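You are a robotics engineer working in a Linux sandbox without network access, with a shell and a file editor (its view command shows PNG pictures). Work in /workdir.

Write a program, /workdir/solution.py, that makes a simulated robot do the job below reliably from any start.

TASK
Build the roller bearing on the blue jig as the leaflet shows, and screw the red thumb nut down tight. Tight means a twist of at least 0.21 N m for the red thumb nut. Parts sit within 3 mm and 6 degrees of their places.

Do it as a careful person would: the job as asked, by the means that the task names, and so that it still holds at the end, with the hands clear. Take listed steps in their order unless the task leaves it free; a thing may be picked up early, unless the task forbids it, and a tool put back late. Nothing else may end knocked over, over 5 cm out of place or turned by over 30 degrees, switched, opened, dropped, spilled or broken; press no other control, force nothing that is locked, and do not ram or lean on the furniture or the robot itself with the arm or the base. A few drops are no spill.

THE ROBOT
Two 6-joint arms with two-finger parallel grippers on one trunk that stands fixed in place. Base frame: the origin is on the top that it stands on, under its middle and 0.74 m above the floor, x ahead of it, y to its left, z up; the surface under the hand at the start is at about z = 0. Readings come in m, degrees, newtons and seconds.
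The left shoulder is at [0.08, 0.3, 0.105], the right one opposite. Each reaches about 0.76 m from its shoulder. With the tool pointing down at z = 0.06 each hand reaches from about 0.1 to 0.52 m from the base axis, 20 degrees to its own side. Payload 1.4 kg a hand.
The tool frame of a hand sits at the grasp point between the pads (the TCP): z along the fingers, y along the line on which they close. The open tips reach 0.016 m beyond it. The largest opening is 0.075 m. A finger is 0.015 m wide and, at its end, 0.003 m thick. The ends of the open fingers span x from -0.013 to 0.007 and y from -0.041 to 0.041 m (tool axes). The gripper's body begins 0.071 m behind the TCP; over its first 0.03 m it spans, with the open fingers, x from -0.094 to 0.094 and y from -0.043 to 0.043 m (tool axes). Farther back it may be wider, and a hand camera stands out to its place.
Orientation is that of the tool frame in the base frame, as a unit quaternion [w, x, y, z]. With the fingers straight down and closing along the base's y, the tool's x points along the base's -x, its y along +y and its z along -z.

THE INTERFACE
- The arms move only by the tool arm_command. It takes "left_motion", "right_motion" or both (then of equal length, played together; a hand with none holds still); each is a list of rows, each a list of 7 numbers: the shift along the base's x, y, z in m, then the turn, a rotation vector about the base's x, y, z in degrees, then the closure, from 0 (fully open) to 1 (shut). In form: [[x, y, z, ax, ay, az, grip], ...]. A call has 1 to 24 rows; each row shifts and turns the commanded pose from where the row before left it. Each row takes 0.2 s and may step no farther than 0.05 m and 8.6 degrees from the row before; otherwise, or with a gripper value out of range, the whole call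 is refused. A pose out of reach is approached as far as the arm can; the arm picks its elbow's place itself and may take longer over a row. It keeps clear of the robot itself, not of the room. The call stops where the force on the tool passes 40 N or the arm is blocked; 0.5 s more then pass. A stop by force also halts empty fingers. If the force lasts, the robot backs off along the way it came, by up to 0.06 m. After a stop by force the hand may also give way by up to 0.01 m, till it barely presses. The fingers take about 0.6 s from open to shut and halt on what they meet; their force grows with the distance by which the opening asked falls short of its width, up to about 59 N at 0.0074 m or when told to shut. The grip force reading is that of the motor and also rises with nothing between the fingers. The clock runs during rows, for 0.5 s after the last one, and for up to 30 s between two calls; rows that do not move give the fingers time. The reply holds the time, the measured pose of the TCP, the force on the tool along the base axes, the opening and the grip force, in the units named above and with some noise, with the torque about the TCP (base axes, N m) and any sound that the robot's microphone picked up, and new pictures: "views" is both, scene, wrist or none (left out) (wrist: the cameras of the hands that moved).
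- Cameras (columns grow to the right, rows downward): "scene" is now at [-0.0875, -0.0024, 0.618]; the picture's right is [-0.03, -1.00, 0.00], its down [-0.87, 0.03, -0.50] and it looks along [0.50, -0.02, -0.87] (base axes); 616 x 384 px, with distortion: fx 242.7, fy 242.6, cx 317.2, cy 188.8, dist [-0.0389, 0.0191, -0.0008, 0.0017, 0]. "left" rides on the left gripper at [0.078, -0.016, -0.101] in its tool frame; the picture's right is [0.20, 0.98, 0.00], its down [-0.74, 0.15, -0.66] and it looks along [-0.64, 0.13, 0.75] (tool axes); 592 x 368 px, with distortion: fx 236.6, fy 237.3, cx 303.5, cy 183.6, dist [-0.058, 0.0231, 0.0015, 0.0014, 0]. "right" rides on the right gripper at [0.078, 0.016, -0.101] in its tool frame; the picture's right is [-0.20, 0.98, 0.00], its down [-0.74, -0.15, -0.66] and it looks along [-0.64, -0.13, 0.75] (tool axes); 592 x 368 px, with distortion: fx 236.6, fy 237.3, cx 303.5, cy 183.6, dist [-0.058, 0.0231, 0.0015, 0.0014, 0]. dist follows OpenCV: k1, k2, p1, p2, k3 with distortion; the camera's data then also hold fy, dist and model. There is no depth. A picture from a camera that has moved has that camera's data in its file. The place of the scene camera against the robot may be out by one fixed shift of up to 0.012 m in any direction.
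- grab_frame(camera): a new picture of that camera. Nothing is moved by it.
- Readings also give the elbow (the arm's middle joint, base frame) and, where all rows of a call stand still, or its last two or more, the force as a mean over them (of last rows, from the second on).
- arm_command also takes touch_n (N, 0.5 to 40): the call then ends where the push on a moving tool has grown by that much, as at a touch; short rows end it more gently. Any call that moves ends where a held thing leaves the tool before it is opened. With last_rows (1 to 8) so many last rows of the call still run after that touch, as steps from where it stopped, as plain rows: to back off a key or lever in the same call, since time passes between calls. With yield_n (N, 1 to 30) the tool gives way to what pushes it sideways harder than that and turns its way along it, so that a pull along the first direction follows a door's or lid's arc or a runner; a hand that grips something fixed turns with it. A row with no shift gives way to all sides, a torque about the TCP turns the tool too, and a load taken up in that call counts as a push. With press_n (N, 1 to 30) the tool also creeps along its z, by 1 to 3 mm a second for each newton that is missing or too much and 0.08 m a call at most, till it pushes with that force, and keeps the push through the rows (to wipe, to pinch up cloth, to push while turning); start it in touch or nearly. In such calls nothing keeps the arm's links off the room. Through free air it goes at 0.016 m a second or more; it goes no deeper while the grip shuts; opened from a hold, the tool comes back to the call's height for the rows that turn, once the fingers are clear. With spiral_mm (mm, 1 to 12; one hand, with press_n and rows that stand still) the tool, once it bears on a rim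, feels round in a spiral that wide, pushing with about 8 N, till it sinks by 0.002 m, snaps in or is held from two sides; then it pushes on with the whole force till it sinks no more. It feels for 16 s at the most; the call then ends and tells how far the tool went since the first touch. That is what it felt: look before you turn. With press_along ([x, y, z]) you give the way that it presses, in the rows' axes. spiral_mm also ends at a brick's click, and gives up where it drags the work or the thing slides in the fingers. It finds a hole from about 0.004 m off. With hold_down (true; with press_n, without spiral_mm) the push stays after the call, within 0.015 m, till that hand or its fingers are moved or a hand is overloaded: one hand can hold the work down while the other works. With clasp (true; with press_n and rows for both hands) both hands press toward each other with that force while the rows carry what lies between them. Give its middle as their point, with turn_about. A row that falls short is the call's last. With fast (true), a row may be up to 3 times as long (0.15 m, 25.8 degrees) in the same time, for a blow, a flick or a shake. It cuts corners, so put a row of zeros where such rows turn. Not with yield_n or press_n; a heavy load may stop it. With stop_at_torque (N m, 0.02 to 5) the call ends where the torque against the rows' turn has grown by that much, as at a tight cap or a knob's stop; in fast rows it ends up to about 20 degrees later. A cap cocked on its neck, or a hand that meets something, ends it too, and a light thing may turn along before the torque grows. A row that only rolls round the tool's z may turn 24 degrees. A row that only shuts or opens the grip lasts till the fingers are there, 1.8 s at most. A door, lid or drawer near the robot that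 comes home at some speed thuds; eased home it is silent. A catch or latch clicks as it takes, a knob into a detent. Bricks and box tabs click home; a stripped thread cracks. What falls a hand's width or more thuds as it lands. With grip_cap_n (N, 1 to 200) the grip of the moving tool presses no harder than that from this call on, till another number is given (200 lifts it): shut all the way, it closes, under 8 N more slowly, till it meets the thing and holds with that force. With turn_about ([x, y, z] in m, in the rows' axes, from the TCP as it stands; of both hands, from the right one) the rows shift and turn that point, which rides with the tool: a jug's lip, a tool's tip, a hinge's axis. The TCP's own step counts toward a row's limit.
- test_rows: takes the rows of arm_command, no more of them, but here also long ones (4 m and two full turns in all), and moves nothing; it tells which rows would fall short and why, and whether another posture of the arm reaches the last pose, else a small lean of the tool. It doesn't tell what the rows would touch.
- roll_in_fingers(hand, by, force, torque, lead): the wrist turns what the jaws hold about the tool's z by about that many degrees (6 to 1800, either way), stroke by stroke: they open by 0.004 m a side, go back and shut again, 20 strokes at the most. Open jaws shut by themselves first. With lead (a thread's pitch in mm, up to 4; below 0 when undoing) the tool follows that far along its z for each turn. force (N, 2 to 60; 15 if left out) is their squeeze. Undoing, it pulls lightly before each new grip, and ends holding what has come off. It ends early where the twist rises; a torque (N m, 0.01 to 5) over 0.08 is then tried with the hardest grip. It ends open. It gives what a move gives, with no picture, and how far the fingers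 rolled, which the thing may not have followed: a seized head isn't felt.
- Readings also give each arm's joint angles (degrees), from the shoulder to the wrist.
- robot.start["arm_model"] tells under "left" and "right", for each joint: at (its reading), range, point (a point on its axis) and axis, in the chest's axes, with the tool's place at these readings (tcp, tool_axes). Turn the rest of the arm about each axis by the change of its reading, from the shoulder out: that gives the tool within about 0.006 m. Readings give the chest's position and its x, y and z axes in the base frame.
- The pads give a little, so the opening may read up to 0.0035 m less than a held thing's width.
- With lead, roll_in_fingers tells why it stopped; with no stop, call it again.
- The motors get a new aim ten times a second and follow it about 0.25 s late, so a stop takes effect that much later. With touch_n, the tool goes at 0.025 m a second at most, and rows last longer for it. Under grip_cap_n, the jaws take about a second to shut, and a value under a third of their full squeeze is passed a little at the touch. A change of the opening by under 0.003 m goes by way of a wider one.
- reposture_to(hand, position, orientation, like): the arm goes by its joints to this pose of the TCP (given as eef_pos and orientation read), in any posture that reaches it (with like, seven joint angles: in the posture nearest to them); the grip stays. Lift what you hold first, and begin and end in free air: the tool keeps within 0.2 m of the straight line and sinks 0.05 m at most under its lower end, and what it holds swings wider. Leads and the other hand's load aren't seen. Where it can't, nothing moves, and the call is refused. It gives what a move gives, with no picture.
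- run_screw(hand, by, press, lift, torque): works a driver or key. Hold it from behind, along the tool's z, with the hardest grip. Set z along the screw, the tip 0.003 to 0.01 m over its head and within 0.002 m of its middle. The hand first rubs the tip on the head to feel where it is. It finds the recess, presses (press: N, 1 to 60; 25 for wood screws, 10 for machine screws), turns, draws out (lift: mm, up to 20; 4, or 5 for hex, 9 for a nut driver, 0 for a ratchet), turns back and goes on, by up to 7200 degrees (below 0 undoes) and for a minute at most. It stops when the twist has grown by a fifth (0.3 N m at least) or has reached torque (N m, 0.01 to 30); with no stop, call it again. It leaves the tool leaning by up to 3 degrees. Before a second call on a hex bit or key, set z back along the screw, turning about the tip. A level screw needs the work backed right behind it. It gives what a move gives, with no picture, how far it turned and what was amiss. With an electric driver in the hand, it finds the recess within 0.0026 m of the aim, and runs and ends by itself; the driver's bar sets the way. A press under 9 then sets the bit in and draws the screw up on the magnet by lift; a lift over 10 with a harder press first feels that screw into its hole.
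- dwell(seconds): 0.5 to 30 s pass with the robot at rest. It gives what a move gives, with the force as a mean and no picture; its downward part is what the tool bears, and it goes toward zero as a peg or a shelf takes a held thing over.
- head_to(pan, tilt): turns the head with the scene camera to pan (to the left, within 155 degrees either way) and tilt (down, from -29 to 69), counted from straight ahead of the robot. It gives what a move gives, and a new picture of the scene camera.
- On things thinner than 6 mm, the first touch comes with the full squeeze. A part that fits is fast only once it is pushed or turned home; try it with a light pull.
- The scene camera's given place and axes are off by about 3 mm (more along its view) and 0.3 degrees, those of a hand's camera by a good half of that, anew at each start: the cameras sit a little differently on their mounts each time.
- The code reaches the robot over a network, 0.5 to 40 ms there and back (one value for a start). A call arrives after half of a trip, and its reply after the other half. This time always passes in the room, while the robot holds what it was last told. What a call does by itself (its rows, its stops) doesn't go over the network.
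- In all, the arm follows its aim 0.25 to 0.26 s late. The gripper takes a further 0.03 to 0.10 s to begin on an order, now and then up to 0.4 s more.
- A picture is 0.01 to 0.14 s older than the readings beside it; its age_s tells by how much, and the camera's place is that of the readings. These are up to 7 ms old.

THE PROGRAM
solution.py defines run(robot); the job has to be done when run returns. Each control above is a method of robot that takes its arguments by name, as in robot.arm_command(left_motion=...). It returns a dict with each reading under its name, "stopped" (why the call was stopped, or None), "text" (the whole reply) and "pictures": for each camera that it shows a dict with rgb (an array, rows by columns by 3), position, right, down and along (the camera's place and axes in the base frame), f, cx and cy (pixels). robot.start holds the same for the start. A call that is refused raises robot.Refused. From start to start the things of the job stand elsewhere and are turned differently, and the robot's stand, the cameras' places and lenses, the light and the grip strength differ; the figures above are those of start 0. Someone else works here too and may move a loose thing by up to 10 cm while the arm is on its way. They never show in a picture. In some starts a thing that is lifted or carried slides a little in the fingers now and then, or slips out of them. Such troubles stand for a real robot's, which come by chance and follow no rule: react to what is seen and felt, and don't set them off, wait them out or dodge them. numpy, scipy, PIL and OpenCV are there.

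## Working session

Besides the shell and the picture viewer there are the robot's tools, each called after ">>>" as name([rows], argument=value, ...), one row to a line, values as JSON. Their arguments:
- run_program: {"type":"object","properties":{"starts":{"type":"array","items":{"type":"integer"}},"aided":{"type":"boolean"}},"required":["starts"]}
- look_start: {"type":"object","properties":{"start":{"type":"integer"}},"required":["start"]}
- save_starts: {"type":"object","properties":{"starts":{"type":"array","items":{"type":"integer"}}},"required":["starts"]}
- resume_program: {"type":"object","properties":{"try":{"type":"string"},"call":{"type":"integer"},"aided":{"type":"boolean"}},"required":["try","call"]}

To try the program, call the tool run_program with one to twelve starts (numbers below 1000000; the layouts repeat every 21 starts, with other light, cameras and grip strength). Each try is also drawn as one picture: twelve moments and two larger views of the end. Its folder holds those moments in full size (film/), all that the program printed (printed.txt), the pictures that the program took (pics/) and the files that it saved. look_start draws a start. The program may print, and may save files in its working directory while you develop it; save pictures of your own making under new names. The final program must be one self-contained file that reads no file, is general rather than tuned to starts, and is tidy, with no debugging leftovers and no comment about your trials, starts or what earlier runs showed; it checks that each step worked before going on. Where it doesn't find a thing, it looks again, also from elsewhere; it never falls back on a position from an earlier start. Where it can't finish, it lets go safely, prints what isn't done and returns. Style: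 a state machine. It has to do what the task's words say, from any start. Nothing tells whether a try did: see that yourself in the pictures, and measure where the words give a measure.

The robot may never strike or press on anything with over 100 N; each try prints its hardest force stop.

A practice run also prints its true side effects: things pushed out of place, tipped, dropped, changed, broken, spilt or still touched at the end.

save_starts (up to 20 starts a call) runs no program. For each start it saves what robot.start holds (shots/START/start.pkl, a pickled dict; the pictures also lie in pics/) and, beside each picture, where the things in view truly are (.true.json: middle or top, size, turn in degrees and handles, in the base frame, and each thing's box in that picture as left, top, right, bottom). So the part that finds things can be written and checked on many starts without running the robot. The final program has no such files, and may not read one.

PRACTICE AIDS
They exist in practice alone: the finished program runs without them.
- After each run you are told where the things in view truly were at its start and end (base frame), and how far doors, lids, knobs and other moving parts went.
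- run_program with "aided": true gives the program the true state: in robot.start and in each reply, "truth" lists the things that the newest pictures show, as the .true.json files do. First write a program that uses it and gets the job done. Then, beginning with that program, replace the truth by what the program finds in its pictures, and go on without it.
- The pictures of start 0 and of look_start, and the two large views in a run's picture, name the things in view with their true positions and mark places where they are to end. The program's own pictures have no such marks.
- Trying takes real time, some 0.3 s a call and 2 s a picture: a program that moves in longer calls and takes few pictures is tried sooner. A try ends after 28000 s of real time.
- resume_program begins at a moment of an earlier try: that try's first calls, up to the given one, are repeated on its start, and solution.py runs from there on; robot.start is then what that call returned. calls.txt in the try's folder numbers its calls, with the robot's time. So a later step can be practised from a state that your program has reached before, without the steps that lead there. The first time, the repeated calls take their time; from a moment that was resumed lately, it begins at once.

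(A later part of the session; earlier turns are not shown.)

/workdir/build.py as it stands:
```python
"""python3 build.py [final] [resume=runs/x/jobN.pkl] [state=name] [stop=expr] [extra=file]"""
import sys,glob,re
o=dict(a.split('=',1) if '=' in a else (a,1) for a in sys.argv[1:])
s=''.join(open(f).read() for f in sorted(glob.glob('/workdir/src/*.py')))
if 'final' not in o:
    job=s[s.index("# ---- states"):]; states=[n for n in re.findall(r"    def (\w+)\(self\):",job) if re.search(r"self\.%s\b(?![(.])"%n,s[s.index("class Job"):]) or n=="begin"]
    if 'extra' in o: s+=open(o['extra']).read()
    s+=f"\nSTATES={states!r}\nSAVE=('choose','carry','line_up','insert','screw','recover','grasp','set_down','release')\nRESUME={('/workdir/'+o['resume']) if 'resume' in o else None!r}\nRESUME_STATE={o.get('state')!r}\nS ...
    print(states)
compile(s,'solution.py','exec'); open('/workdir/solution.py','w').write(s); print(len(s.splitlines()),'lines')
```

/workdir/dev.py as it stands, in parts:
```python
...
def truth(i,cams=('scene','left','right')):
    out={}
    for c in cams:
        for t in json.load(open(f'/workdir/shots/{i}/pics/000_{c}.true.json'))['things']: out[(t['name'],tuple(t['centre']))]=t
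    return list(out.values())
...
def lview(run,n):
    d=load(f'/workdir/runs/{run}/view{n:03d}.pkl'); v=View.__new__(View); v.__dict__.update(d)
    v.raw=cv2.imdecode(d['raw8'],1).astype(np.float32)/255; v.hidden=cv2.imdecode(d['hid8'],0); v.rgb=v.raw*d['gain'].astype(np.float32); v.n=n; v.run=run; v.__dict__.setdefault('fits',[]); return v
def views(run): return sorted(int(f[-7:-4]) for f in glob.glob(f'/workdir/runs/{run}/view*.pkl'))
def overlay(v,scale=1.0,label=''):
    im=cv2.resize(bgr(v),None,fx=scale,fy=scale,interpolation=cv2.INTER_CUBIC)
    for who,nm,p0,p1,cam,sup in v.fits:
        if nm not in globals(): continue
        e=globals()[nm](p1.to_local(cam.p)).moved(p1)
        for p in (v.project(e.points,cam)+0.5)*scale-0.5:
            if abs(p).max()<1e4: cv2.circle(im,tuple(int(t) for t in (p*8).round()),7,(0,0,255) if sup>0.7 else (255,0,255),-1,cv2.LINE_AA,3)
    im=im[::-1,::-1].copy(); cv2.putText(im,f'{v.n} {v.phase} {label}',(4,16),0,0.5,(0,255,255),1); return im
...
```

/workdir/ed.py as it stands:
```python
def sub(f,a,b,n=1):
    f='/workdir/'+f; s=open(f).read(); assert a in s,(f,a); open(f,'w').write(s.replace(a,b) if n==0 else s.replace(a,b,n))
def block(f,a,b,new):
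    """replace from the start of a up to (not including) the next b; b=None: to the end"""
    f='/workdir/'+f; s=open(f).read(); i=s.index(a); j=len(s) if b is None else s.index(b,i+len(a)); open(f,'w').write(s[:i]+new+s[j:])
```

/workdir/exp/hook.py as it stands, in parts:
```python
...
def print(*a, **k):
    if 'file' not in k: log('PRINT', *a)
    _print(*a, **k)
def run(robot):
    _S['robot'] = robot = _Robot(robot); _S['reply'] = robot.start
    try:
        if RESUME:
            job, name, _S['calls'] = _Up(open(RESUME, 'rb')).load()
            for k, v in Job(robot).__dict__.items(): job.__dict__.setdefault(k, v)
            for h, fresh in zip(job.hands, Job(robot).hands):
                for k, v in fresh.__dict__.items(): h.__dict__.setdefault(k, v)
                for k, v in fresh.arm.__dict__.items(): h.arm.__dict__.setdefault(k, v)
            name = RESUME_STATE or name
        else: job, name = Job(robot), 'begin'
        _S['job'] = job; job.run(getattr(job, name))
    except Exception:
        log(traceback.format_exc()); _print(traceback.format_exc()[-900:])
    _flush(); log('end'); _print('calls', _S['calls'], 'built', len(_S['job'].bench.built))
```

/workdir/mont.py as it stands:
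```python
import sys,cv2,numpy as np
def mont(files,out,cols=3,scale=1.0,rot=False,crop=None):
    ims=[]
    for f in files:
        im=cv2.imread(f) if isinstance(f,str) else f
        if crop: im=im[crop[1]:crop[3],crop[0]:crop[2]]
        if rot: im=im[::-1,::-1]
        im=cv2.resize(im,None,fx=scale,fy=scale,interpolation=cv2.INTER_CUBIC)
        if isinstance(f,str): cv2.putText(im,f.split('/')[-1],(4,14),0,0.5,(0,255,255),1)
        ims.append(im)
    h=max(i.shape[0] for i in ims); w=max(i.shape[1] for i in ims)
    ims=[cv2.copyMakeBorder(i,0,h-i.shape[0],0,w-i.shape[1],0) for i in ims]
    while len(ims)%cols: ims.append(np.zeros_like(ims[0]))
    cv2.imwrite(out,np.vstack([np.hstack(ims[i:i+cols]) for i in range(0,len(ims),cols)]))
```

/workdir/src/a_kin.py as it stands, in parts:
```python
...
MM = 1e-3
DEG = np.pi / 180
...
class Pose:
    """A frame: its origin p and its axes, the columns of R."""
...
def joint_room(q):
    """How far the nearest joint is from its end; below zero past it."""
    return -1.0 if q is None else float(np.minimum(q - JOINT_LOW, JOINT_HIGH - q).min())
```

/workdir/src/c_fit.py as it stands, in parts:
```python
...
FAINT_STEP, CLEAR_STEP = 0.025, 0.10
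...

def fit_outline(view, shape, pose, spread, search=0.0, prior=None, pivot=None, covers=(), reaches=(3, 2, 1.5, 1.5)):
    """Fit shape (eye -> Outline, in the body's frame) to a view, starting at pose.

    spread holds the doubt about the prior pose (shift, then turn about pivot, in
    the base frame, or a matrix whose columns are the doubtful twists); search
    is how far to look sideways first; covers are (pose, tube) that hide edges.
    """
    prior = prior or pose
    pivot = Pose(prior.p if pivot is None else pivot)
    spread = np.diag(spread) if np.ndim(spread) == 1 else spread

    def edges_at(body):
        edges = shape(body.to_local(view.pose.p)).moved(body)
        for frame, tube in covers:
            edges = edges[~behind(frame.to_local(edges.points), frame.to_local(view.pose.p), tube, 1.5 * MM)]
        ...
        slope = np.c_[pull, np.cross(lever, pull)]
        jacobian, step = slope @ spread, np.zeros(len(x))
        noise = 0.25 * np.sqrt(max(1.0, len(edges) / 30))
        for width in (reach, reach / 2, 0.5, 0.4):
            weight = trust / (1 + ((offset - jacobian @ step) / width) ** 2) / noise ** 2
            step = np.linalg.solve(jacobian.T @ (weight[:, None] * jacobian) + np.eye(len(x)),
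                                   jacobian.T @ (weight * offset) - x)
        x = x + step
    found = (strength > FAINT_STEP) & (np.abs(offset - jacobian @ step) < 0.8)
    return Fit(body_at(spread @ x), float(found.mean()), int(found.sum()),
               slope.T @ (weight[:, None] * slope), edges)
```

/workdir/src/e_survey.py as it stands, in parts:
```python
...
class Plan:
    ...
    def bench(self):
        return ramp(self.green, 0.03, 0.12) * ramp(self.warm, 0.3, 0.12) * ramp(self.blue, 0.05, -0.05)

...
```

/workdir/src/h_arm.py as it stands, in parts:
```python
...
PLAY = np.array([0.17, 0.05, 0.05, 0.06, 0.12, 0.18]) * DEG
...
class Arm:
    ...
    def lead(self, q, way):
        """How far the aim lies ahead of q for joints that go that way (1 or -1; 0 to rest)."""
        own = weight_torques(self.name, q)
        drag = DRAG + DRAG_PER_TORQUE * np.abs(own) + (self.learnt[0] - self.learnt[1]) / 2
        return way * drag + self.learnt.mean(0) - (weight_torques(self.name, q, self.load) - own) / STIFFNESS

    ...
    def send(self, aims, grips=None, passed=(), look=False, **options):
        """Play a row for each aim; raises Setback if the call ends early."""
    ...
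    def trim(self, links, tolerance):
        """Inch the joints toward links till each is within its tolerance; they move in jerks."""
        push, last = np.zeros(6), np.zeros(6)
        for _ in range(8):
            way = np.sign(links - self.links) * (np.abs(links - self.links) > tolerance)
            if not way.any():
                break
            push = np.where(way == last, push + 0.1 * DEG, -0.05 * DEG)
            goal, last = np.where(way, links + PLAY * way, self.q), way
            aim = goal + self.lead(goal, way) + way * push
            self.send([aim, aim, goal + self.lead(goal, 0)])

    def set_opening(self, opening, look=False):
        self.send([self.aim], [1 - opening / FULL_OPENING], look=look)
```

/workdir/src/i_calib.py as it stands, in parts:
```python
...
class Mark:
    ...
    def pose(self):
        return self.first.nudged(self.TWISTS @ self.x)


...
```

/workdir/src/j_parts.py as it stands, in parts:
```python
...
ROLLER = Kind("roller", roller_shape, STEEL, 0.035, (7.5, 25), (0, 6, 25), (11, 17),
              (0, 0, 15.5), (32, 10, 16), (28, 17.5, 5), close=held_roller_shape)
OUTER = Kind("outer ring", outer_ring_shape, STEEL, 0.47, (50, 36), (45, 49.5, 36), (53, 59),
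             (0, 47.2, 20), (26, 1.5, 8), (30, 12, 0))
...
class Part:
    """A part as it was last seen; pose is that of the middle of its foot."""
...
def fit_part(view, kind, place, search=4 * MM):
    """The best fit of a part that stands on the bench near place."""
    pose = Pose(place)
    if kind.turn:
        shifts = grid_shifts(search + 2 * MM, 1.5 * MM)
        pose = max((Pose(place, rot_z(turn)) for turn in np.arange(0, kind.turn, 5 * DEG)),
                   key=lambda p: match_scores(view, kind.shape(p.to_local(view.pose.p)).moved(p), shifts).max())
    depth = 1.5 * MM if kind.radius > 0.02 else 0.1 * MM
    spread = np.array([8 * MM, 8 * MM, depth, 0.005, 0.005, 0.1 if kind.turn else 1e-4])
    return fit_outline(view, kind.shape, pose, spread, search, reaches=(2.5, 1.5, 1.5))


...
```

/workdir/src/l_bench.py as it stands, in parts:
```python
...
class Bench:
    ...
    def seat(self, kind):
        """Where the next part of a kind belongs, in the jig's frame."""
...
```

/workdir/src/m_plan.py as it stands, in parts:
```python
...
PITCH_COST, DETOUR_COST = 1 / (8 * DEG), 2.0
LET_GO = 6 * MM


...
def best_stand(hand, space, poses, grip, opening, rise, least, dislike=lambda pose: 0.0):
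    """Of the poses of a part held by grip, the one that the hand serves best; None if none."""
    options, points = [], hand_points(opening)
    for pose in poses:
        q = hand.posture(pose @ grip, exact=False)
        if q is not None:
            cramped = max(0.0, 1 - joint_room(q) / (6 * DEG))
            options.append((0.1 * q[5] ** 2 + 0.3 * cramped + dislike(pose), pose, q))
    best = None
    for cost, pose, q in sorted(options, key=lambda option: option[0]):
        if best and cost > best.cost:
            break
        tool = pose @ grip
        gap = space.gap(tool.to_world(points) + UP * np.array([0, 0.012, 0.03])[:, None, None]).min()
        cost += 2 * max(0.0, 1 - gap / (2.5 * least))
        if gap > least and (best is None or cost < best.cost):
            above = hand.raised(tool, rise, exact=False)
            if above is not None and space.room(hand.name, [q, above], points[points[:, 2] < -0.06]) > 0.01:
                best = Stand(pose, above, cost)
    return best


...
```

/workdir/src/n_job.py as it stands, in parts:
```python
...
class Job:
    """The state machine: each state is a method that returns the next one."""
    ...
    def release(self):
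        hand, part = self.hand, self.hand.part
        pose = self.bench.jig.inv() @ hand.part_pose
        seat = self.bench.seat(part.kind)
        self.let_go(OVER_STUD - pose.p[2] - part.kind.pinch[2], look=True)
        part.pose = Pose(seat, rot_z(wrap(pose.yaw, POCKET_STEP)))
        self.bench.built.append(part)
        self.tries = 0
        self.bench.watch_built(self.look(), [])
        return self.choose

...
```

View /workdir/v/a.png

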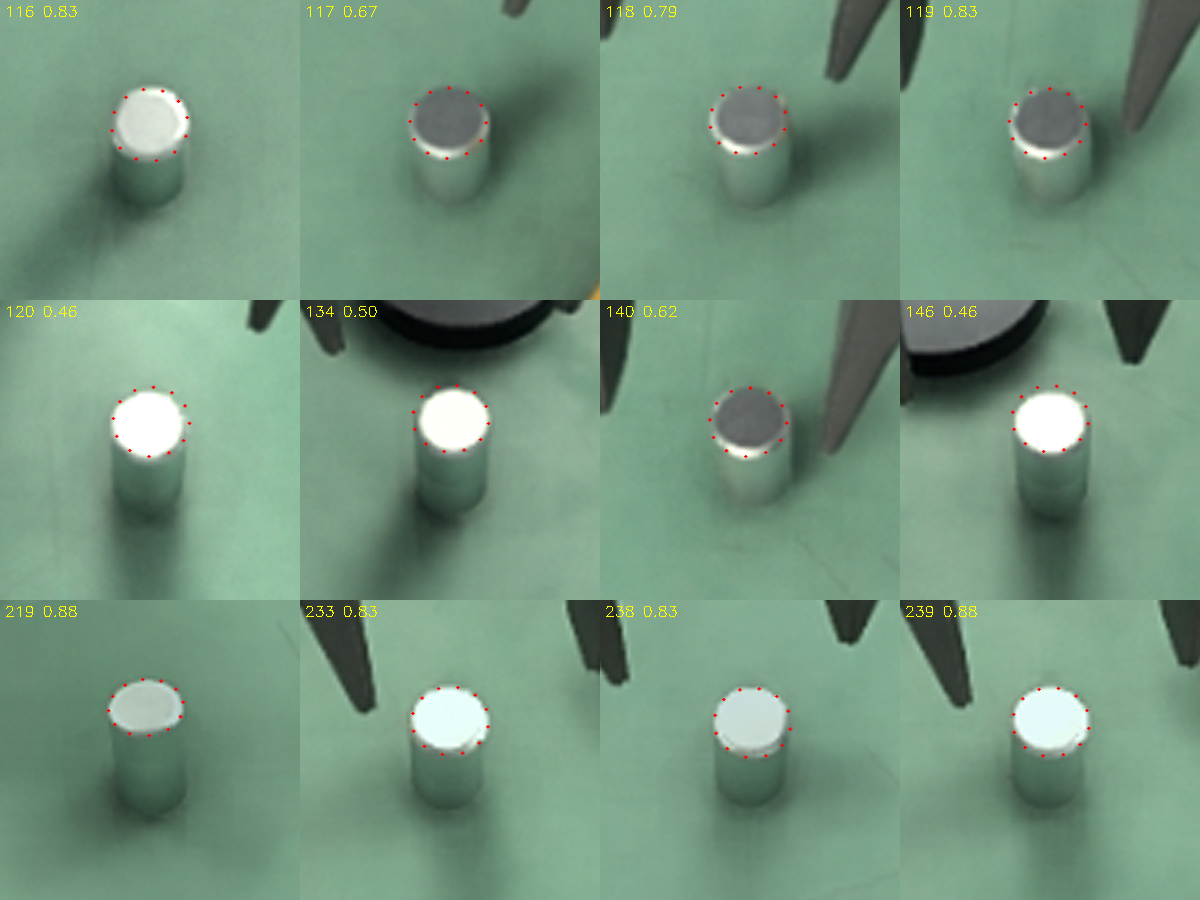

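```bash
cd /workdir && cat > /tmp/e.py <<'E'
from ed import *
sub('src/c_fit.py',"covers=(), reaches=(3, 2, 1.5, 1.5)):","covers=(), reaches=(3, 2, 1.5, 1.5), slack=0.0):")
sub('src/c_fit.py',"""(pose, tube) that hide edges.
""","""(pose, tube) that hide edges;
    slack is how far an edge may seem to lie from its place, as a chamfer does.
""")
sub('src/c_fit.py',"""    found = (strength > FAINT_STEP) & (np.abs(offset - jacobian @ step) < 0.8)""",
"""    found = (strength > FAINT_STEP) & (np.abs(offset - jacobian @ step) < np.maximum(0.8, slack * np.linalg.norm(pull, axis=1)))""")
sub('src/j_parts.py',"search, reaches=(2.5, 1.5, 1.5))","search, reaches=(2.5, 2, 2), slack=1.1 * MM)")
block('src/h_arm.py',"        push, last = np.zeros(6)","    def set_opening","""        push, last, rest = np.zeros(6), np.zeros(6), self.q
        for _ in range(8):
            way = np.sign(links - self.links) * (np.abs(links - self.links) > tolerance)
            if not way.any():
                break
            push = np.where(way == last, push + 0.1 * DEG, -0.05 * DEG)
            goal, last = np.where(way, links + PLAY * way, np.where(np.isinf(tolerance), rest, self.q)), way
            aim = goal + self.lead(goal, way) + way * push
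            self.send([aim, aim, goal + self.lead(goal, 0)])

""")
sub('src/m_plan.py',"""            cramped = max(0.0, 1 - joint_room(q) / (6 * DEG))
            options.append((0.1 * q[5] ** 2 + 0.3 * cramped + dislike(pose), pose, q))""",
"""            cramped, stretched = max(0.0, 1 - joint_room(q) / (6 * DEG)), max(0.0, STRETCHED - q[2]) / (8 * DEG)
            options.append((0.1 * q[5] ** 2 + 0.3 * cramped + stretched + dislike(pose), pose, q))""")
sub('src/m_plan.py',"LET_GO = 6 * MM","LET_GO = 6 * MM\nSTRETCHED = -33 * DEG")
sub('src/n_job.py',"        self.tries = 0\n        self.bench.watch","        self.tries, self.surveys = 0, 1\n        self.bench.watch")
E
python3 /tmp/e.py; cat > /tmp/a.py <<'E'
from dev import *
for run,ns in (('013_start9',(116,117,118,119,120,134,140,146)),('013_start1',(219,233,238,239))):
    for n in ns:
        v=lview(run,n)
        f=[f for f in v.fits if f[0]=='fit_part'][0]; v.pose=f[4]
        g=fit_part(v,ROLLER,f[2].p,10*MM); print(n,round(f[5],2),round(g.support,2),(g.pose.p-f[3].p)*1e3, 'empty',[round(fit_part(v,ROLLER,f[2].p+d,10*MM).support,2) for d in np.array([[.03,0,0],[0,.03,0],[-.03,0,0],[0,-.03,0]])])
E
python3 /tmp/a.py; cat > exp/x_s.py <<'E'
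_old=Job.survey
def _sv(self):
    self.surveys=1; return _old(self)
Job.survey=_sv
E
python3 build.py resume=runs/013_start1/job248.pkl state=survey extra=exp/x_s.py stop="name=='choose' and len(job.bench.built)==14"
```

```text
116 0.83 1.0 [ 0.0328  0.0856 -0.0038] empty [0.0, 0.0, 0.0, 0.0]
117 0.67 0.96 [-0.0015  0.0272 -0.0003] empty [0.0, 0.0, 0.0, 0.0]
118 0.79 1.0 [-0.0065  0.0072  0.0004] empty [0.0, 0.04, 0.0, 0.0]
119 0.83 0.92 [-0.0082  0.0194  0.0009] empty [0.0, 0.0, 0.0, 0.0]
120 0.46 0.75 [ 0.0504  0.6352 -0.0143] empty [0.04, 0.0, 0.17, 0.0]
134 0.5 0.96 [ 0.0911 -0.476  -0.0061] empty [0.26, 0.14, 0.0, 0.0]
140 0.62 0.92 [-0.0112  0.0056  0.0004] empty [0.0, 0.0, 0.0, 0.0]
146 0.46 0.75 [-0.3304  0.0936 -0.0126] empty [0.25, 0.05, 0.0, 0.0]
219 0.88 1.0 [ 0.0202  0.0094 -0.    ] empty [0.0, 0.0, 0.0, 0.0]
233 0.83 0.96 [ 0.0728  0.0365 -0.002 ] empty [0.0, 0.0, 0.0, 0.0]
238 0.83 0.88 [ 0.0288  0.0494 -0.0054] empty [0.0, 0.0, 0.12, 0.0]
239 0.88 0.92 [ 0.1295  0.0218 -0.0074] empty [0.0, 0.0, 0.0, 0.0]
['begin', 'survey', 'choose', 'approach', 'grasp', 'set_down', 'carry', 'entry', 'line_up', 'insert', 'release', 'screw', 'recover', 'give_up']
2092 lines
```

>>> resume_program(try="013_start1", call=248, aided=true)

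```text
start 1: the program crashed; ended at 575 s after 0 calls; force stops 0; side effects: none; picture: runs/015_start1/film.png
truly, at the start (base frame, m): bearing roller middle [0.2, -0.022, 0.013], turned 37.0 degrees; bearing roller middle [0.229, 0.047, 0.013], turned 94.0 degrees; bearing roller middle [0.439, -0.025, 0.013], turned 6.0 degrees; bearing roller middle [0.551, -0.164, 0.013], turned 70.0 degrees; bearing roller middle [0.398, -0.084, 0.013], turned 27.0 degrees; bearing roller middle [0.108, 0.003, 0.013], turned 28.0 degrees; bearing roller middle [0.115, 0.147, 0.013], turned -97.0 degrees; bearing roller middle [0.411, -0.265, 0.013], turned -48.0 degrees; bearing roller middle [0.24, -0.23, 0.013], turned 154.0 degrees; bearing roller middle [0.297, 0.017, 0.013], turned -137.0 degrees; bearing roller middle [0.158, -0.03, 0.013], turned 67.0 degrees; bearing roller middle [0.402, -0.215, 0.013], turned -143.0 degrees; ribbed inner ring middle [0.194, 0.2, 0.016], turned -9.0 degrees; brass cage middle [0.35, 0.315, 0.013], turned -83.0 degrees; wide outer ring middle [0.374, 0.475, 0.018], turned 77.0 degrees; thin angle ring middle [0.221, 0.383, 0.007], turned 82.0 degrees
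truly, at the end (base frame, m): bearing roller middle [0.355, 0.023, 0.007], turned 25.0 degrees; bearing roller middle [0.288, 0.101, 0.03], turned 1.0 degrees; bearing roller middle [0.339, 0.087, 0.03], turned -97.0 degrees; bearing roller middle [0.288, 0.138, 0.03], turned -175.0 degrees; bearing roller middle [0.301, 0.153, 0.031], turned 12.0 degrees; bearing roller middle [0.352, 0.138, 0.03], turned 119.0 degrees; bearing roller middle [0.357, 0.119, 0.03], turned -56.0 degrees; bearing roller middle [0.411, -0.265, 0.013], turned -48.0 degrees; bearing roller middle [0.375, 0.17, 0.019], turned -2.0 degrees; bearing roller middle [0.281, 0.119, 0.03], turned 138.0 degrees; bearing roller middle [0.323, 0.236, 0.007], turned 95.0 degrees; bearing roller middle [0.302, 0.088, 0.03], turned -115.0 degrees; ribbed inner ring middle [0.32, 0.12, 0.028], turned 35.0 degrees; brass cage middle [0.32, 0.119, 0.025], turned -120.0 degrees; wide outer ring middle [0.374, 0.475, 0.018], turned 77.0 degrees; thin angle ring middle [0.221, 0.383, 0.007], turned 82.0 degrees
Traceback (most recent call last):
  File "solution.py", line 2083, in run
    for k, v in Job(robot).__dict__.items(): job.__dict__.setdefault(k, v)
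                ~~~^^^^^^^
  File "solution.py", line 1737, in __init__
    self.hands = [Hand(robot, name) for name in SIDE]
                  ~~~~^^^^^^^^^^^^^
  File "solution.py", line 1283, in __init__
    self.told_mount = forward(name, self.arm.q).inv() @ View(robot.start["pictures"][name]).told
                                                             ~~~~~~~~~~~~~~~~~~~~~~~^^^^^^
KeyError: 'left'

Traceback (most recent call last):
  File "solution.py", line 2092, in run
    _flush(); log('end'); _print('calls', _S['calls'], 'built', len(_S['job'].bench.built))
                                                                    ^^^^^^^^^^^^^^^
AttributeError: 'NoneType' object has no attribute 'bench'
```

```bash
cd /workdir && cat > /tmp/a.py <<'E'
from dev import *
v=lview('013_start1',248)
for t in v.truth['things'] if isinstance(v.truth,dict) else v.truth: print(t['name'],t['centre'])
E
python3 /tmp/a.py; ls runs/015_start1 runs/015_start1/film; tail -3 runs/015_start1/calls.txt; tail -3 runs/013_start1/calls.txt; cat runs/013_start1/printed.txt | tail -5
```

```text
bearing roller [0.323, 0.083, 0.03]
bearing roller [0.29, 0.1, 0.03]
bearing roller [0.341, 0.089, 0.03]
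bearing roller [0.287, 0.137, 0.03]
bearing roller [0.301, 0.151, 0.03]
bearing roller [0.351, 0.14, 0.03]
bearing roller [0.358, 0.122, 0.03]
bearing roller [0.411, -0.265, 0.013]
bearing roller [0.337, 0.152, 0.03]
bearing roller [0.282, 0.118, 0.03]
bearing roller [0.319, 0.157, 0.03]
bearing roller [0.304, 0.087, 0.03]
ribbed inner ring [0.32, 0.12, 0.028]
brass cage [0.321, 0.12, 0.025]
wide outer ring [0.374, 0.475, 0.018]
thin angle ring [0.221, 0.383, 0.007]
runs/015_start1:
calls.txt
film
film.png
pics
printed.txt
solution.py
trace.txt

runs/015_start1/film:
00_0s.png
01_33s.png
02_62s.png
03_86s.png
04_111s.png
05_139s.png
06_189s.png
07_239s.png
08_303s.png
09_385s.png
10_476s.png
11_575s.png
246 569.9 s arm_command
247 572.4 s arm_command
248 574.8 s arm_command
248 574.6 s arm_command
249 581.1 s arm_command
250 581.8 s arm_command
Not done: roller, outer ring, angle ring, clamp disc, thumb nut
calls 250 built 13
```

View /workdir/runs/013_start1/film.png

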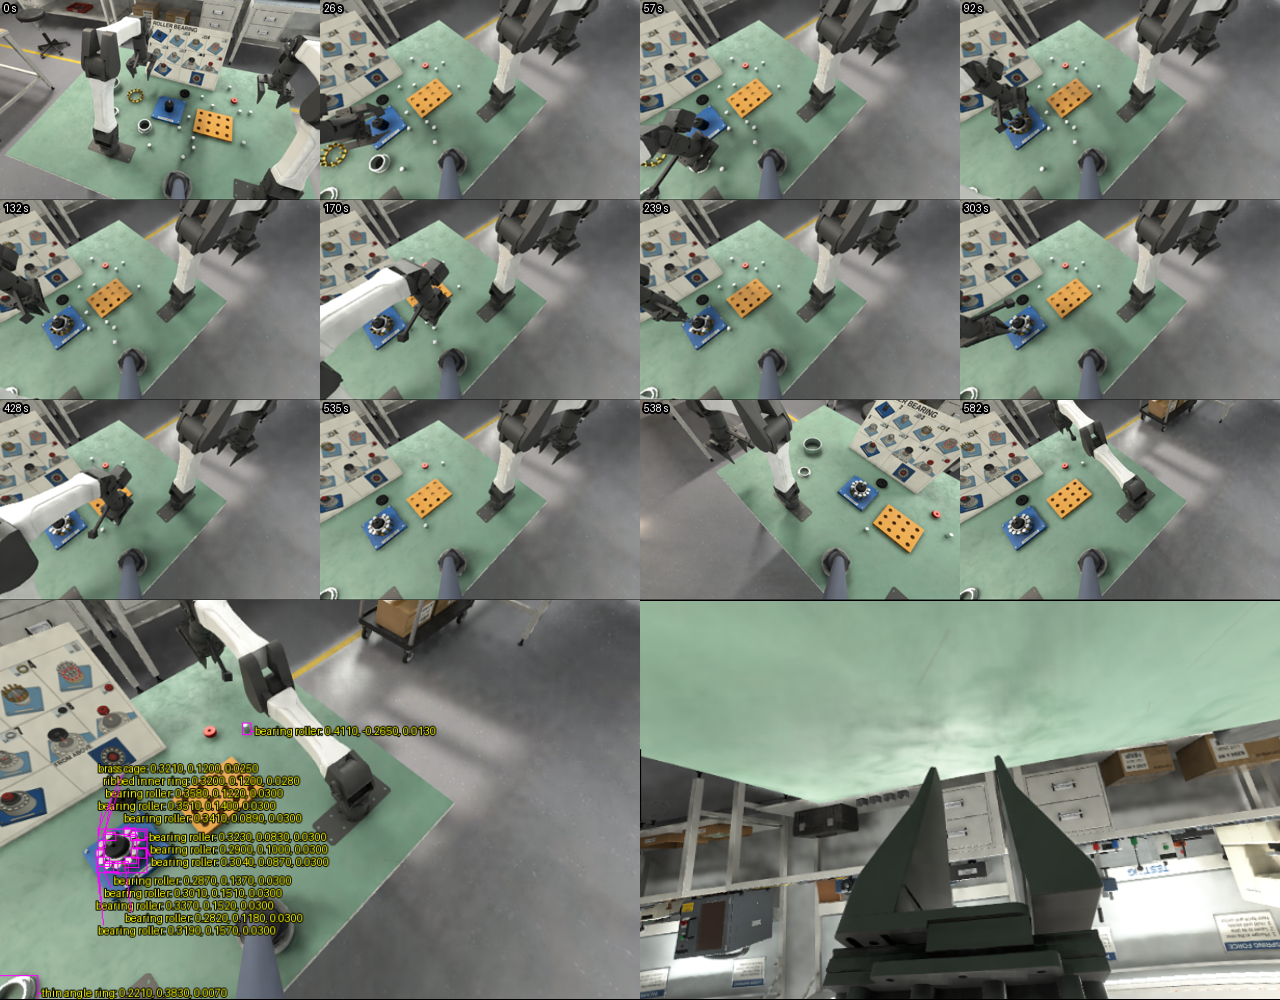

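```bash
cd /workdir && cat > /tmp/e.py <<'E'
from ed import *
block('exp/hook.py',"            for k, v in Job(robot).__dict__","            name = RESUME_STATE","""            if 'PATCH' in _G: PATCH(job)
""")
sub('build.py','''or n=="begin"]''','''or n=="begin"]; states=[n for n in states if n not in ('entry',)]''')
E
python3 /tmp/e.py; cat > exp/x_s.py <<'E'
def PATCH(job):
    job.surveys=1
    b=job.bench; b.built.append(Part(ROLLER,Pose(b.seat(ROLLER))))
E
python3 build.py resume=runs/013_start1/job248.pkl state=survey extra=exp/x_s.py
```

```text
['begin', 'survey', 'choose', 'approach', 'grasp', 'set_down', 'carry', 'line_up', 'insert', 'release', 'screw', 'recover', 'give_up']
2088 lines
```

>>> resume_program(try="013_start1", call=248, aided=true)

```text
start 1: the program ran to its end; ended at 655 s after 40 calls; force stops 0; side effects: rb outer is still touched; rb roller does not stay where it was left; picture: runs/016_start1/film.png
truly, at the start (base frame, m): bearing roller middle [0.2, -0.022, 0.013], turned 37.0 degrees; bearing roller middle [0.229, 0.047, 0.013], turned 94.0 degrees; bearing roller middle [0.439, -0.025, 0.013], turned 6.0 degrees; bearing roller middle [0.551, -0.164, 0.013], turned 70.0 degrees; bearing roller middle [0.398, -0.084, 0.013], turned 27.0 degrees; bearing roller middle [0.108, 0.003, 0.013], turned 28.0 degrees; bearing roller middle [0.115, 0.147, 0.013], turned -97.0 degrees; bearing roller middle [0.411, -0.265, 0.013], turned -48.0 degrees; bearing roller middle [0.24, -0.23, 0.013], turned 154.0 degrees; bearing roller middle [0.297, 0.017, 0.013], turned -137.0 degrees; bearing roller middle [0.158, -0.03, 0.013], turned 67.0 degrees; bearing roller middle [0.402, -0.215, 0.013], turned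 -143.0 degrees; ribbed inner ring middle [0.194, 0.2, 0.016], turned -9.0 degrees; brass cage middle [0.35, 0.315, 0.013], turned -83.0 degrees; wide outer ring middle [0.374, 0.475, 0.018], turned 77.0 degrees; thin angle ring middle [0.221, 0.383, 0.007], turned 82.0 degrees
truly, at the end (base frame, m): bearing roller middle [0.355, 0.023, 0.007], turned 25.0 degrees; bearing roller middle [0.288, 0.101, 0.03], turned 1.0 degrees; bearing roller middle [0.339, 0.088, 0.03], turned -97.0 degrees; bearing roller middle [0.288, 0.138, 0.03], turned -175.0 degrees; bearing roller middle [0.302, 0.152, 0.031], turned 12.0 degrees; bearing roller middle [0.352, 0.138, 0.03], turned 119.0 degrees; bearing roller middle [0.357, 0.119, 0.03], turned -56.0 degrees; bearing roller middle [0.411, -0.265, 0.013], turned -48.0 degrees; bearing roller middle [0.375, 0.17, 0.019], turned -2.0 degrees; bearing roller middle [0.282, 0.119, 0.03], turned 139.0 degrees; bearing roller middle [0.323, 0.236, 0.007], turned 95.0 degrees; bearing roller middle [0.302, 0.088, 0.03], turned -115.0 degrees; ribbed inner ring middle [0.32, 0.12, 0.028], turned 35.0 degrees; brass cage middle [0.32, 0.119, 0.025], turned -120.0 degrees; wide outer ring middle [0.321, 0.119, 0.062], turned -3.0 degrees; thin angle ring middle [0.221, 0.383, 0.007], turned 82.0 degrees
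Setback: the outer ring did not go in
calls 288 built 14
```

```bash
cd /workdir && cut -c1-250 runs/016_start1/trace.txt | head -130; cat > /tmp/a.py <<'E'
from dev import *
run='016_start1'; N=views(run); print(N)
ims=[overlay(lview(run,n)) for n in N[:6]]
cv2.imwrite('v/a.png',np.vstack([np.hstack(ims[k:k+2]) for k in (0,2,4)]))
E
python3 /tmp/a.py
```

```text
[248  574.8] == survey 14
[249  580.3]     arm_command right 24 p [ 261.  -578.3  153.1] w 74.7 F [1.0, -2.4, 2.0] T 0.04 5.2s
[250  582.8]     arm_command right 10 p [   9.2 -576.4  148.2] w 74.7 F [-0.7, -1.8, 1.1] T 0.03 2.4s
[250  582.8]       miss [ 0.07  0.56 -0.17  0.02 -0.28 -0.69] mm [-1.14 -0.82 -1.78]
[251  584.4]     head_to {'pan': 0, 'tilt': 62}
[252  585.9]     head_to {'pan': 45, 'tilt': 62}
[253  588.0]     head_to {'pan': -45, 'tilt': 62}
[253  588.0]       fit sight tray_shape sup 1.00 n 264 d [8.48 7.58 4.67] [0.22 0.02 0.15]
[253  588.0]       fit sight jig_shape sup 0.93 n 141 d [6.97 7.24 5.26] [-0.16 -0.11  0.4 ]
[253  588.0]       fit sight tray_shape sup 0.99 n 262 d [6.8  6.14 2.8 ] [-0.06  0.18  0.25]
[253  588.0]       fit sight jig_shape sup 0.92 n 139 d [4.21 6.03 4.92] [0.19 0.45 0.36]
[253  588.0]       fit sight tray_shape sup 0.37 n 98 d [2.36 5.64 2.52] [ 0.01 -0.24  0.16]
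[253  588.0]       fit sight jig_shape sup 0.93 n 136 d [10.41  6.33  4.24] [ 0.06 -0.19  0.33]
[253  588.0] == choose 14 [('out', 370, 470), ('cla', 440, 63), ('ang', 218, 380), ('thu', 462, -196)]
[253  588.0]    built [('inn', array([ 0.78, -0.42]), 0.1), ('cag', array([-0.85,  0.25]), 3.0)] jig [314.42 116.27   0.  ] -0.5
[253  588.0]    move ('left', 'outer ring', array([370.07, 470.3 ,   0.  ]), 'pitch 0', 'cost 0.00', 'q', array([ 22.91,  29.62, -16.75,  75.29,  -0.75,  -5.07]), 'spot', None) cpu 0.7
[253  588.0] == approach 14
[254  599.0]     arm_command left 15 p [400.8 428.6  97.9] w 26.0 F [0.2, -0.5, -0.1] T -0.01 9.5s
[254  599.0]       miss [-0.9  -0.48  0.51  0.06 -0.22 -0.29] mm [ 0.29 -7.02  1.05]
[254  599.0]       look bias [0. 0. 0.] [ 0. -0.  0.]
[254  599.0]       fit fit_part outer_ring_shape sup 0.98 n 126 d [-1.18  1.94  1.03] [ 0.18  0.08 -0.  ]
[254  599.0] == grasp 14
[255  601.9]     arm_command left 9 p [393.7 435.6  38.1] w 26.0 F [-0.4, 0.4, -0.7] T -0.01 2.6s
[255  601.9]       miss [ 0.   -0.48  0.79 -0.27 -0.03  0.31] mm [-2.23 -0.79 -0.16]
[255  601.9]       swung [-0.04 -0.55  0.03] part-goal [-2.22 -1.01  0.17] q [23.08 30.71 -4.78 63.44 -0.91 -4.42]
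[256  603.1]     arm_command left 3 p [396.3 435.7  37.9] w 26.0 F [1.2, 0.4, -0.1] T -0.02 1.1s
[256  603.1]       trim miss [-0.02 -0.08 -0.1 ]
[257  604.0]     arm_command left 1 p [395.1 436.   37.9] w 6.1 F [2.7, 0.5, 0.2] T -0.07 2.4s
[257  604.0]       look bias [ 0.  0. -0.] [ 0.  0. -0.]
[257  604.0]       fit grasp outer_ring_shape sup 0.70 n 64 d [3.18 0.29 0.41] [0.35 0.1  0.  ]
[257  604.0]       held [-3.06 45.78 36.17] [ -0.4   -0.19 -57.29] vs plan [-3.76 -1.53 -0.17]
[257  604.0] == carry 14
[258  608.2]     arm_command left 17 p [285.6  79.6 134.4] w 6.0 F [0.2, -0.7, -4.6] T -0.02 7.2s
[258  608.2]       miss [-0.43 -0.15  0.33 -0.36 -0.63  0.25] mm [-2.67 -3.01 -0.71]
[258  608.2]       fit sight tray_shape sup 1.00 n 259 d [ 2.81 -0.07  2.1 ] [-0.36  0.13  0.05]
[258  608.2]       fit sight jig_shape sup 0.92 n 98 d [2.39 0.53 1.11] [-0.49  0.28  0.14]
[258  608.2]       look bias [-1.43 -0.61 -0.45] [ 0.07  0.18 -0.2 ]
[258  608.2]       fit measure_held outer_ring_shape sup 0.77 n 71 d [-0.09 -0.35 -0.5 ] [-0.34  0.44 -0.04]
[258  608.2]       fit watch_built inner_ring_shape sup 0.00 n 0 d [0. 0. 0.] [0. 0. 0.]
[258  608.2]       fit watch_built cage_shape sup 0.91 n 10 d [ 1.43 -0.46  0.06] [-0.   -0.   -0.23]
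[259  611.3]     arm_command left 11 p [289.9  87.5  86.8] w 6.0 F [-0.1, 0.2, -3.9] T 0.01 4.8s
[259  611.3]       miss [-0.01  0.11 -0.31 -0.14  0.02 -0.25] mm [ 1.35 -1.51  0.5 ]
[259  611.3] == line_up 14
[259  611.3]       fit sight tray_shape sup 1.00 n 255 d [ 2.18 -1.03  1.27] [-0.36  0.15  0.04]
[259  611.3]       fit sight jig_shape sup 0.94 n 85 d [ 1.05 -0.07  0.56] [-0.3  -0.08  0.33]
[259  611.3]       look bias [-0.79 -0.19 -0.44] [ 0.13  0.08 -0.25]
[259  611.3]       fit measure_held outer_ring_shape sup 0.79 n 73 d [-0.02 -0.02 -0.03] [ 0.05 -0.02  0.  ]
[259  611.3]       fit watch_built inner_ring_shape sup 0.50 n 3 d [0.3  0.25 0.03] [-0.  0.  0.]
[259  611.3]       fit watch_built cage_shape sup 0.31 n 4 d [ 1.22 -0.11  0.03] [-0.   0.  -0.2]
[259  611.3]       swung [ 1.52  0.38 -0.17] part-goal [ 2.72 -1.8   7.94] tilt [-1.45  0.93] q [-43.32  16.6    3.8   66.99   0.1    3.72]
[260  612.9]     arm_command left 3 p [287.7  87.3  86.9] w 6.0 F [-0.4, -0.1, -4.5] T -0.01 1.9s
[261  614.0]     arm_command left 3 p [287.7  87.7  86.9] w 6.0 F [0.1, 1.1, -4.8] T -0.01 1.5s
[262  615.2]     arm_command left 3 p [287.7  87.6  86.9] w 6.0 F [-0.6, 0.6, -4.7] T -0.02 1.5s
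[263  616.3]     arm_command left 3 p [287.8  87.9  86.8] w 6.0 F [-0.6, 0.4, -4.7] T 0.0 1.5s
[264  617.4]     arm_command left 3 p [287.3  88.4  87. ] w 6.0 F [-0.1, 0.9, -4.8] T -0.04 1.5s
[265  618.5]     arm_command left 3 p [287.3  87.7  87. ] w 6.0 F [0.2, -0.6, -3.7] T 0.01 1.5s
[266  619.6]     arm_command left 3 p [287.9  87.1  87.2] w 6.0 F [0.0, -0.4, -4.4] T 0.0 1.5s
[266  619.6]       trim miss [-1.54 -0.06  0.04]
[266  619.6] == insert 14
[266  619.6]       swung [1.98 0.04 0.48] part-goal [ 0.36 -2.66  9.96] tilt [-0.95  1.09] q [-43.44  16.58   3.77  67.31  -0.28   3.78]
[267  622.3]     arm_command left 10 p [287.   88.7  82.4] w 6.0 F [0.2, -0.5, 4.4] T 0.04 5.5s
[267  622.3]       miss [-0.12 -1.91 -1.17  1.56  0.11 -0.17] mm [-0.17 -0.49 14.97]
[268  624.5]     arm_command left 8 p [287.7  87.4  86.7] w 6.0 F [1.6, -0.5, -4.1] T 0.01 4.9s
[268  624.5]       miss [-0.04 -0.12  0.08 -0.21 -0.02  0.  ] mm [ 0.18 -0.59  0.19]
[268  624.5] == line_up 14
[268  624.5]       fit sight tray_shape sup 1.00 n 252 d [ 0.64 -1.58  1.52] [-0.41  0.3  -0.04]
[268  624.5]       fit sight jig_shape sup 0.92 n 82 d [-0.07 -0.88  0.61] [-0.36 -0.01 -0.04]
[268  624.5]       look bias [ 0.06  0.35 -0.56] [ 0.15  0.02 -0.  ]
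[268  624.5]       fit measure_held outer_ring_shape sup 0.77 n 71 d [0.14 0.06 0.06] [ 0.11 -0.01 -0.01]
[268  624.5]       fit watch_built inner_ring_shape sup 0.57 n 4 d [0.06 0.57 0.01] [-0.  0.  0.]
[268  624.5]       fit watch_built cage_shape sup 0.83 n 10 d [ 1.54 -1.02  0.01] [ 0.    0.01 -0.08]
[268  624.5]       swung [1.41 0.13 0.05] part-goal [ 1.28 -1.5   7.26] tilt [-1.13  1.08] q [-43.42  16.3    4.21  66.91  -0.36   4.17]
[269  625.9]     arm_command left 3 p [287.1  87.2  86.7] w 6.0 F [0.0, 0.2, -4.3] T -0.01 2.0s
[270  627.1]     arm_command left 3 p [287.1  87.4  86.7] w 6.0 F [-0.4, 0.1, -4.2] T 0.02 1.6s
[271  628.2]     arm_command left 3 p [286.8  88.3  86.8] w 6.0 F [-0.3, -0.9, -4.5] T 0.02 1.7s
[271  628.2]       trim miss [-1.41  0.04 -0.05]
[271  628.2] == insert 14
[271  628.2]       swung [ 1.78 -0.22  0.04] part-goal [ 0.36 -0.56  9.37] tilt [-0.94  0.87] q [-43.43  16.3    4.22  67.2   -0.34   4.2 ]
[272  630.9]     arm_command left 10 p [285.5  88.2  82.2] w 6.0 F [0.8, -1.0, 3.3] T 0.05 5.1s
[272  630.9]       miss [-0.03 -1.76 -1.23  1.76  0.08  0.02] mm [-0.2   0.34 14.54]
[273  633.0]     arm_command left 8 p [287.4  85.6  87.4] w 6.0 F [1.4, -1.0, -3.8] T 0.0 5.0s
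[273  633.0]       miss [-0.06  0.2  -0.41  0.05 -0.07  0.07] mm [ 0.87 -1.48  0.57]
[273  633.0] == line_up 14
[273  633.0]       fit sight tray_shape sup 1.00 n 251 d [-0.21 -2.58  1.33] [-0.48  0.22 -0.24]
[273  633.0]       fit sight jig_shape sup 0.82 n 75 d [ 0.48 -1.62  0.12] [-0.11  0.29  0.15]
[273  633.0]       look bias [-0.37  1.04 -0.24] [ 0.2   0.08 -0.02]
[273  633.0]       fit measure_held outer_ring_shape sup 0.79 n 73 d [-0.07  0.03 -0.12] [ 0.07  0.15 -0.  ]
[273  633.0]       fit watch_built inner_ring_shape sup 0.33 n 2 d [ 0.13 -0.24  0.02] [0. 0. 0.]
[273  633.0]       fit watch_built cage_shape sup 0.80 n 8 d [ 1.   -0.75  0.03] [ 0.    0.   -0.14]
[273  633.0]       swung [1.57 0.14 0.45] part-goal [ 0.44 -2.61  7.77] tilt [-0.75  1.06] q [-43.62  16.5    3.8   67.13  -0.59   4.41]
[274  634.5]     arm_command left 3 p [287.5  86.8  87.4] w 6.0 F [-1.5, 1.1, -4.6] T 0.02 1.9s
[275  635.6]     arm_command left 3 p [287.8  87.2  87.5] w 6.0 F [-0.3, 0.6, -4.8] T 0.03 1.5s
[276  636.8]     arm_command left 3 p [287.8  87.2  87.5] w 6.0 F [-0.9, 0.7, -4.3] T -0.05 1.5s
[277  637.9]     arm_command left 3 p [287.9  87.3  87.6] w 6.0 F [0.4, 0.5, -4.4] T 0.0 1.6s
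[277  637.9]       trim miss [-1.58 -0.05  0.  ]
[277  637.9] == insert 14
[277  637.9]       swung [ 1.98 -0.11 -0.18] part-goal [ 1.43 -0.53 10.57] tilt [-1.16  0.43] q [-43.7   16.48   3.8   67.32   0.1    4.39]
[278  640.8]     arm_command left 11 p [286.5  87.7  82. ] w 6.0 F [0.6, -0.2, 3.1] T 0.01 5.7s
[278  640.8]       miss [-0.12 -1.9  -1.14  1.6   0.33 -0.04] mm [ 0.13  0.29 14.86]
[279  642.9]     arm_command left 8 p [287.2  85.3  85.6] w 6.0 F [1.3, -1.0, -3.9] T -0.04 5.2s
[279  642.9]       miss [ 0.    0.06  0.15 -0.33 -0.08 -0.16] mm [ 0.24 -0.69 -1.09]
[279  642.9] == line_up 14
[279  642.9]       fit sight tray_shape sup 0.99 n 247 d [ 2.1  -0.81  0.78] [-0.38  0.15  0.09]
[279  642.9]       fit sight jig_shape sup 0.93 n 84 d [0.69 0.24 0.35] [-0.21  0.03  0.17]
[279  642.9]       look bias [-0.57 -0.28 -0.32] [ 0.07  0.06 -0.14]
[279  642.9]       fit measure_held outer_ring_shape sup 0.76 n 70 d [ 0.05  0.05 -0.  ] [ 0.07 -0.02  0.  ]
[279  642.9]       fit watch_built inner_ring_shape sup 0.50 n 4 d [ 0.04 -0.19  0.01] [ 0. -0.  0.]
[279  642.9]       fit watch_built cage_shape sup 0.09 n 1 d [-0.16  0.05 -0.  ] [-0. -0. -0.]
[279  642.9]       swung [1.29 0.28 0.88] part-goal [-0.26 -3.97  5.85] tilt [-0.94  1.27] q [-43.6   16.33   4.39  66.48  -0.58   3.74]
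[280  644.5]     arm_command left 3 p [287.1  86.1  85.7] w 6.0 F [0.7, 0.2, -5.2] T 0.0 2.0s
[281  645.7]     arm_command left 3 p [287.1  87.4  85.8] w 6.0 F [0.7, 0.0, -4.5] T 0.02 1.5s
[282  646.8]     arm_command left 3 p [287.   87.4  85.8] w 6.0 F [-0.6, 0.2, -4.9] T 0.02 1.5s
[282  646.8]       trim miss [-1.31 -0.07 -0.06]
[283  647.5]     arm_command left 1 p [287.   87.3  85.8] w 6.0 F [0.4, 0.1, -4.9] T 0.02 2.4s
[283  647.5]       fit sight tray_shape sup 1.00 n 253 d [-0.54 -1.34  0.09] [-0.2   0.21 -0.24]
[283  647.5]       fit sight jig_shape sup 0.94 n 82 d [-0.74 -0.35  0.22] [-0.09  0.33 -0.19]
[283  647.5]       look bias [ 0.56  0.15 -0.31] [ 0.03 -0.06  0.13]
[283  647.5]       fit measure_held outer_ring_shape sup 0.77 n 71 d [ 0.08 -0.02 -0.1 ] [-0.    0.05 -0.01]
[283  647.5]       fit watch_built inner_ring_shape sup 0.50 n 3 d [0.33 0.25 0.02] [-0.  0.  0.]
[283  647.5]       fit watch_built cage_shape sup 0.78 n 7 d [ 1.72 -1.04  0.03] [-0.    0.01 -0.33]
[283  647.5]       swung [ 1.31  0.1  -0.13] part-goal [ 1.55 -0.89  6.84] tilt [-1.58  0.3 ] q [-43.92  16.31   4.42  66.79   0.47   3.79]
[284  649.0]     arm_command left 3 p [286.6  87.3  85.9] w 6.0 F [0.3, 1.1, -4.6] T -0.01 1.8s
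[285  650.2]     arm_command left 3 p [286.4  87.2  86. ] w 6.0 F [0.7, 0.4, -4.8] T 0.02 1.5s
[286  651.3]     arm_command left 3 p [286.   86.7  86. ] w 6.0 F [0.2, 0.6, -5.0] T 0.0 1.4s
[287  652.4]     arm_command left 3 p [286.2  86.7  85.9] w 6.0 F [-0.4, 0.6, -5.3] T -0.04 1.3s
[287  652.4]       trim miss [-1.32 -0.    0.  ]
[287  652.4] == insert 14
[287  652.4]       swung [ 1.69 -0.02  0.28] part-goal [ 0.42 -1.79  8.56] tilt [-1.23  0.55] q [-43.91  16.32   4.39  66.88   0.11   3.79]
[288  654.9]     arm_command left 9 p [285.4  87.2  82.2] w 6.0 F [2.0, -2.0, 3.7] T 0.0 5.3s
[288  654.9]       miss [-0.06 -1.61 -1.47  1.77  0.16 -0.07] mm [ 0.52 -0.38 14.68]
[254, 257, 258, 259, 268, 273, 279, 283]
```

View /workdir/v/a.png

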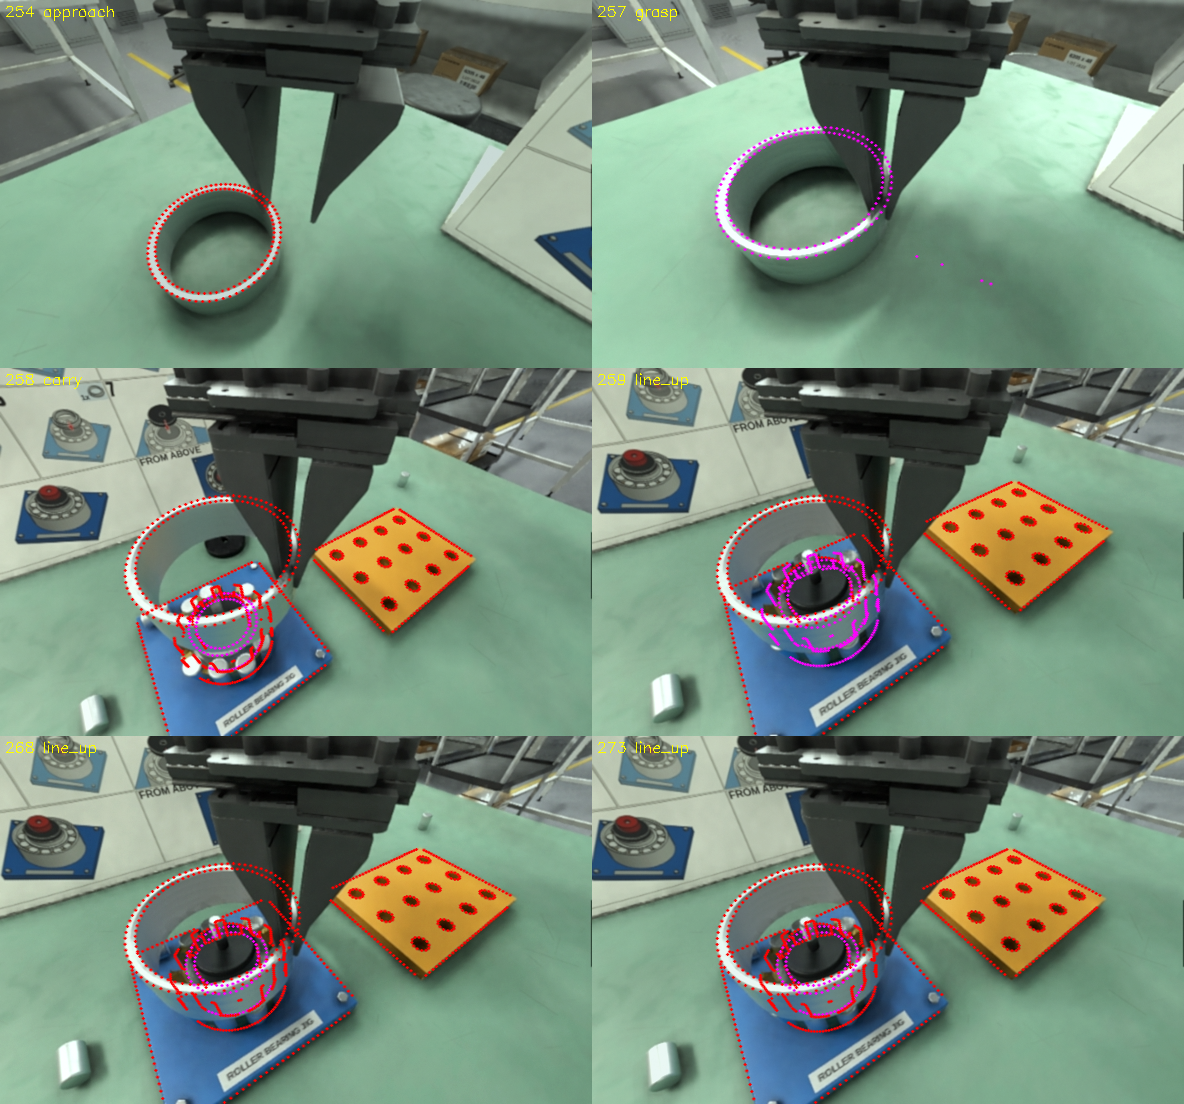

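```bash
cd /workdir && cat > exp/x_s.py <<'E'
def PATCH(job):
    job.surveys=1
    b=job.bench; b.built.append(Part(ROLLER,Pose(b.seat(ROLLER)))); b.built.append(Part(OUTER,Pose(b.seat(OUTER))))
E
python3 build.py resume=runs/013_start1/job248.pkl state=survey extra=exp/x_s.py
```

```text
['begin', 'survey', 'choose', 'approach', 'grasp', 'set_down', 'carry', 'line_up', 'insert', 'release', 'screw', 'recover', 'give_up']
2088 lines
```

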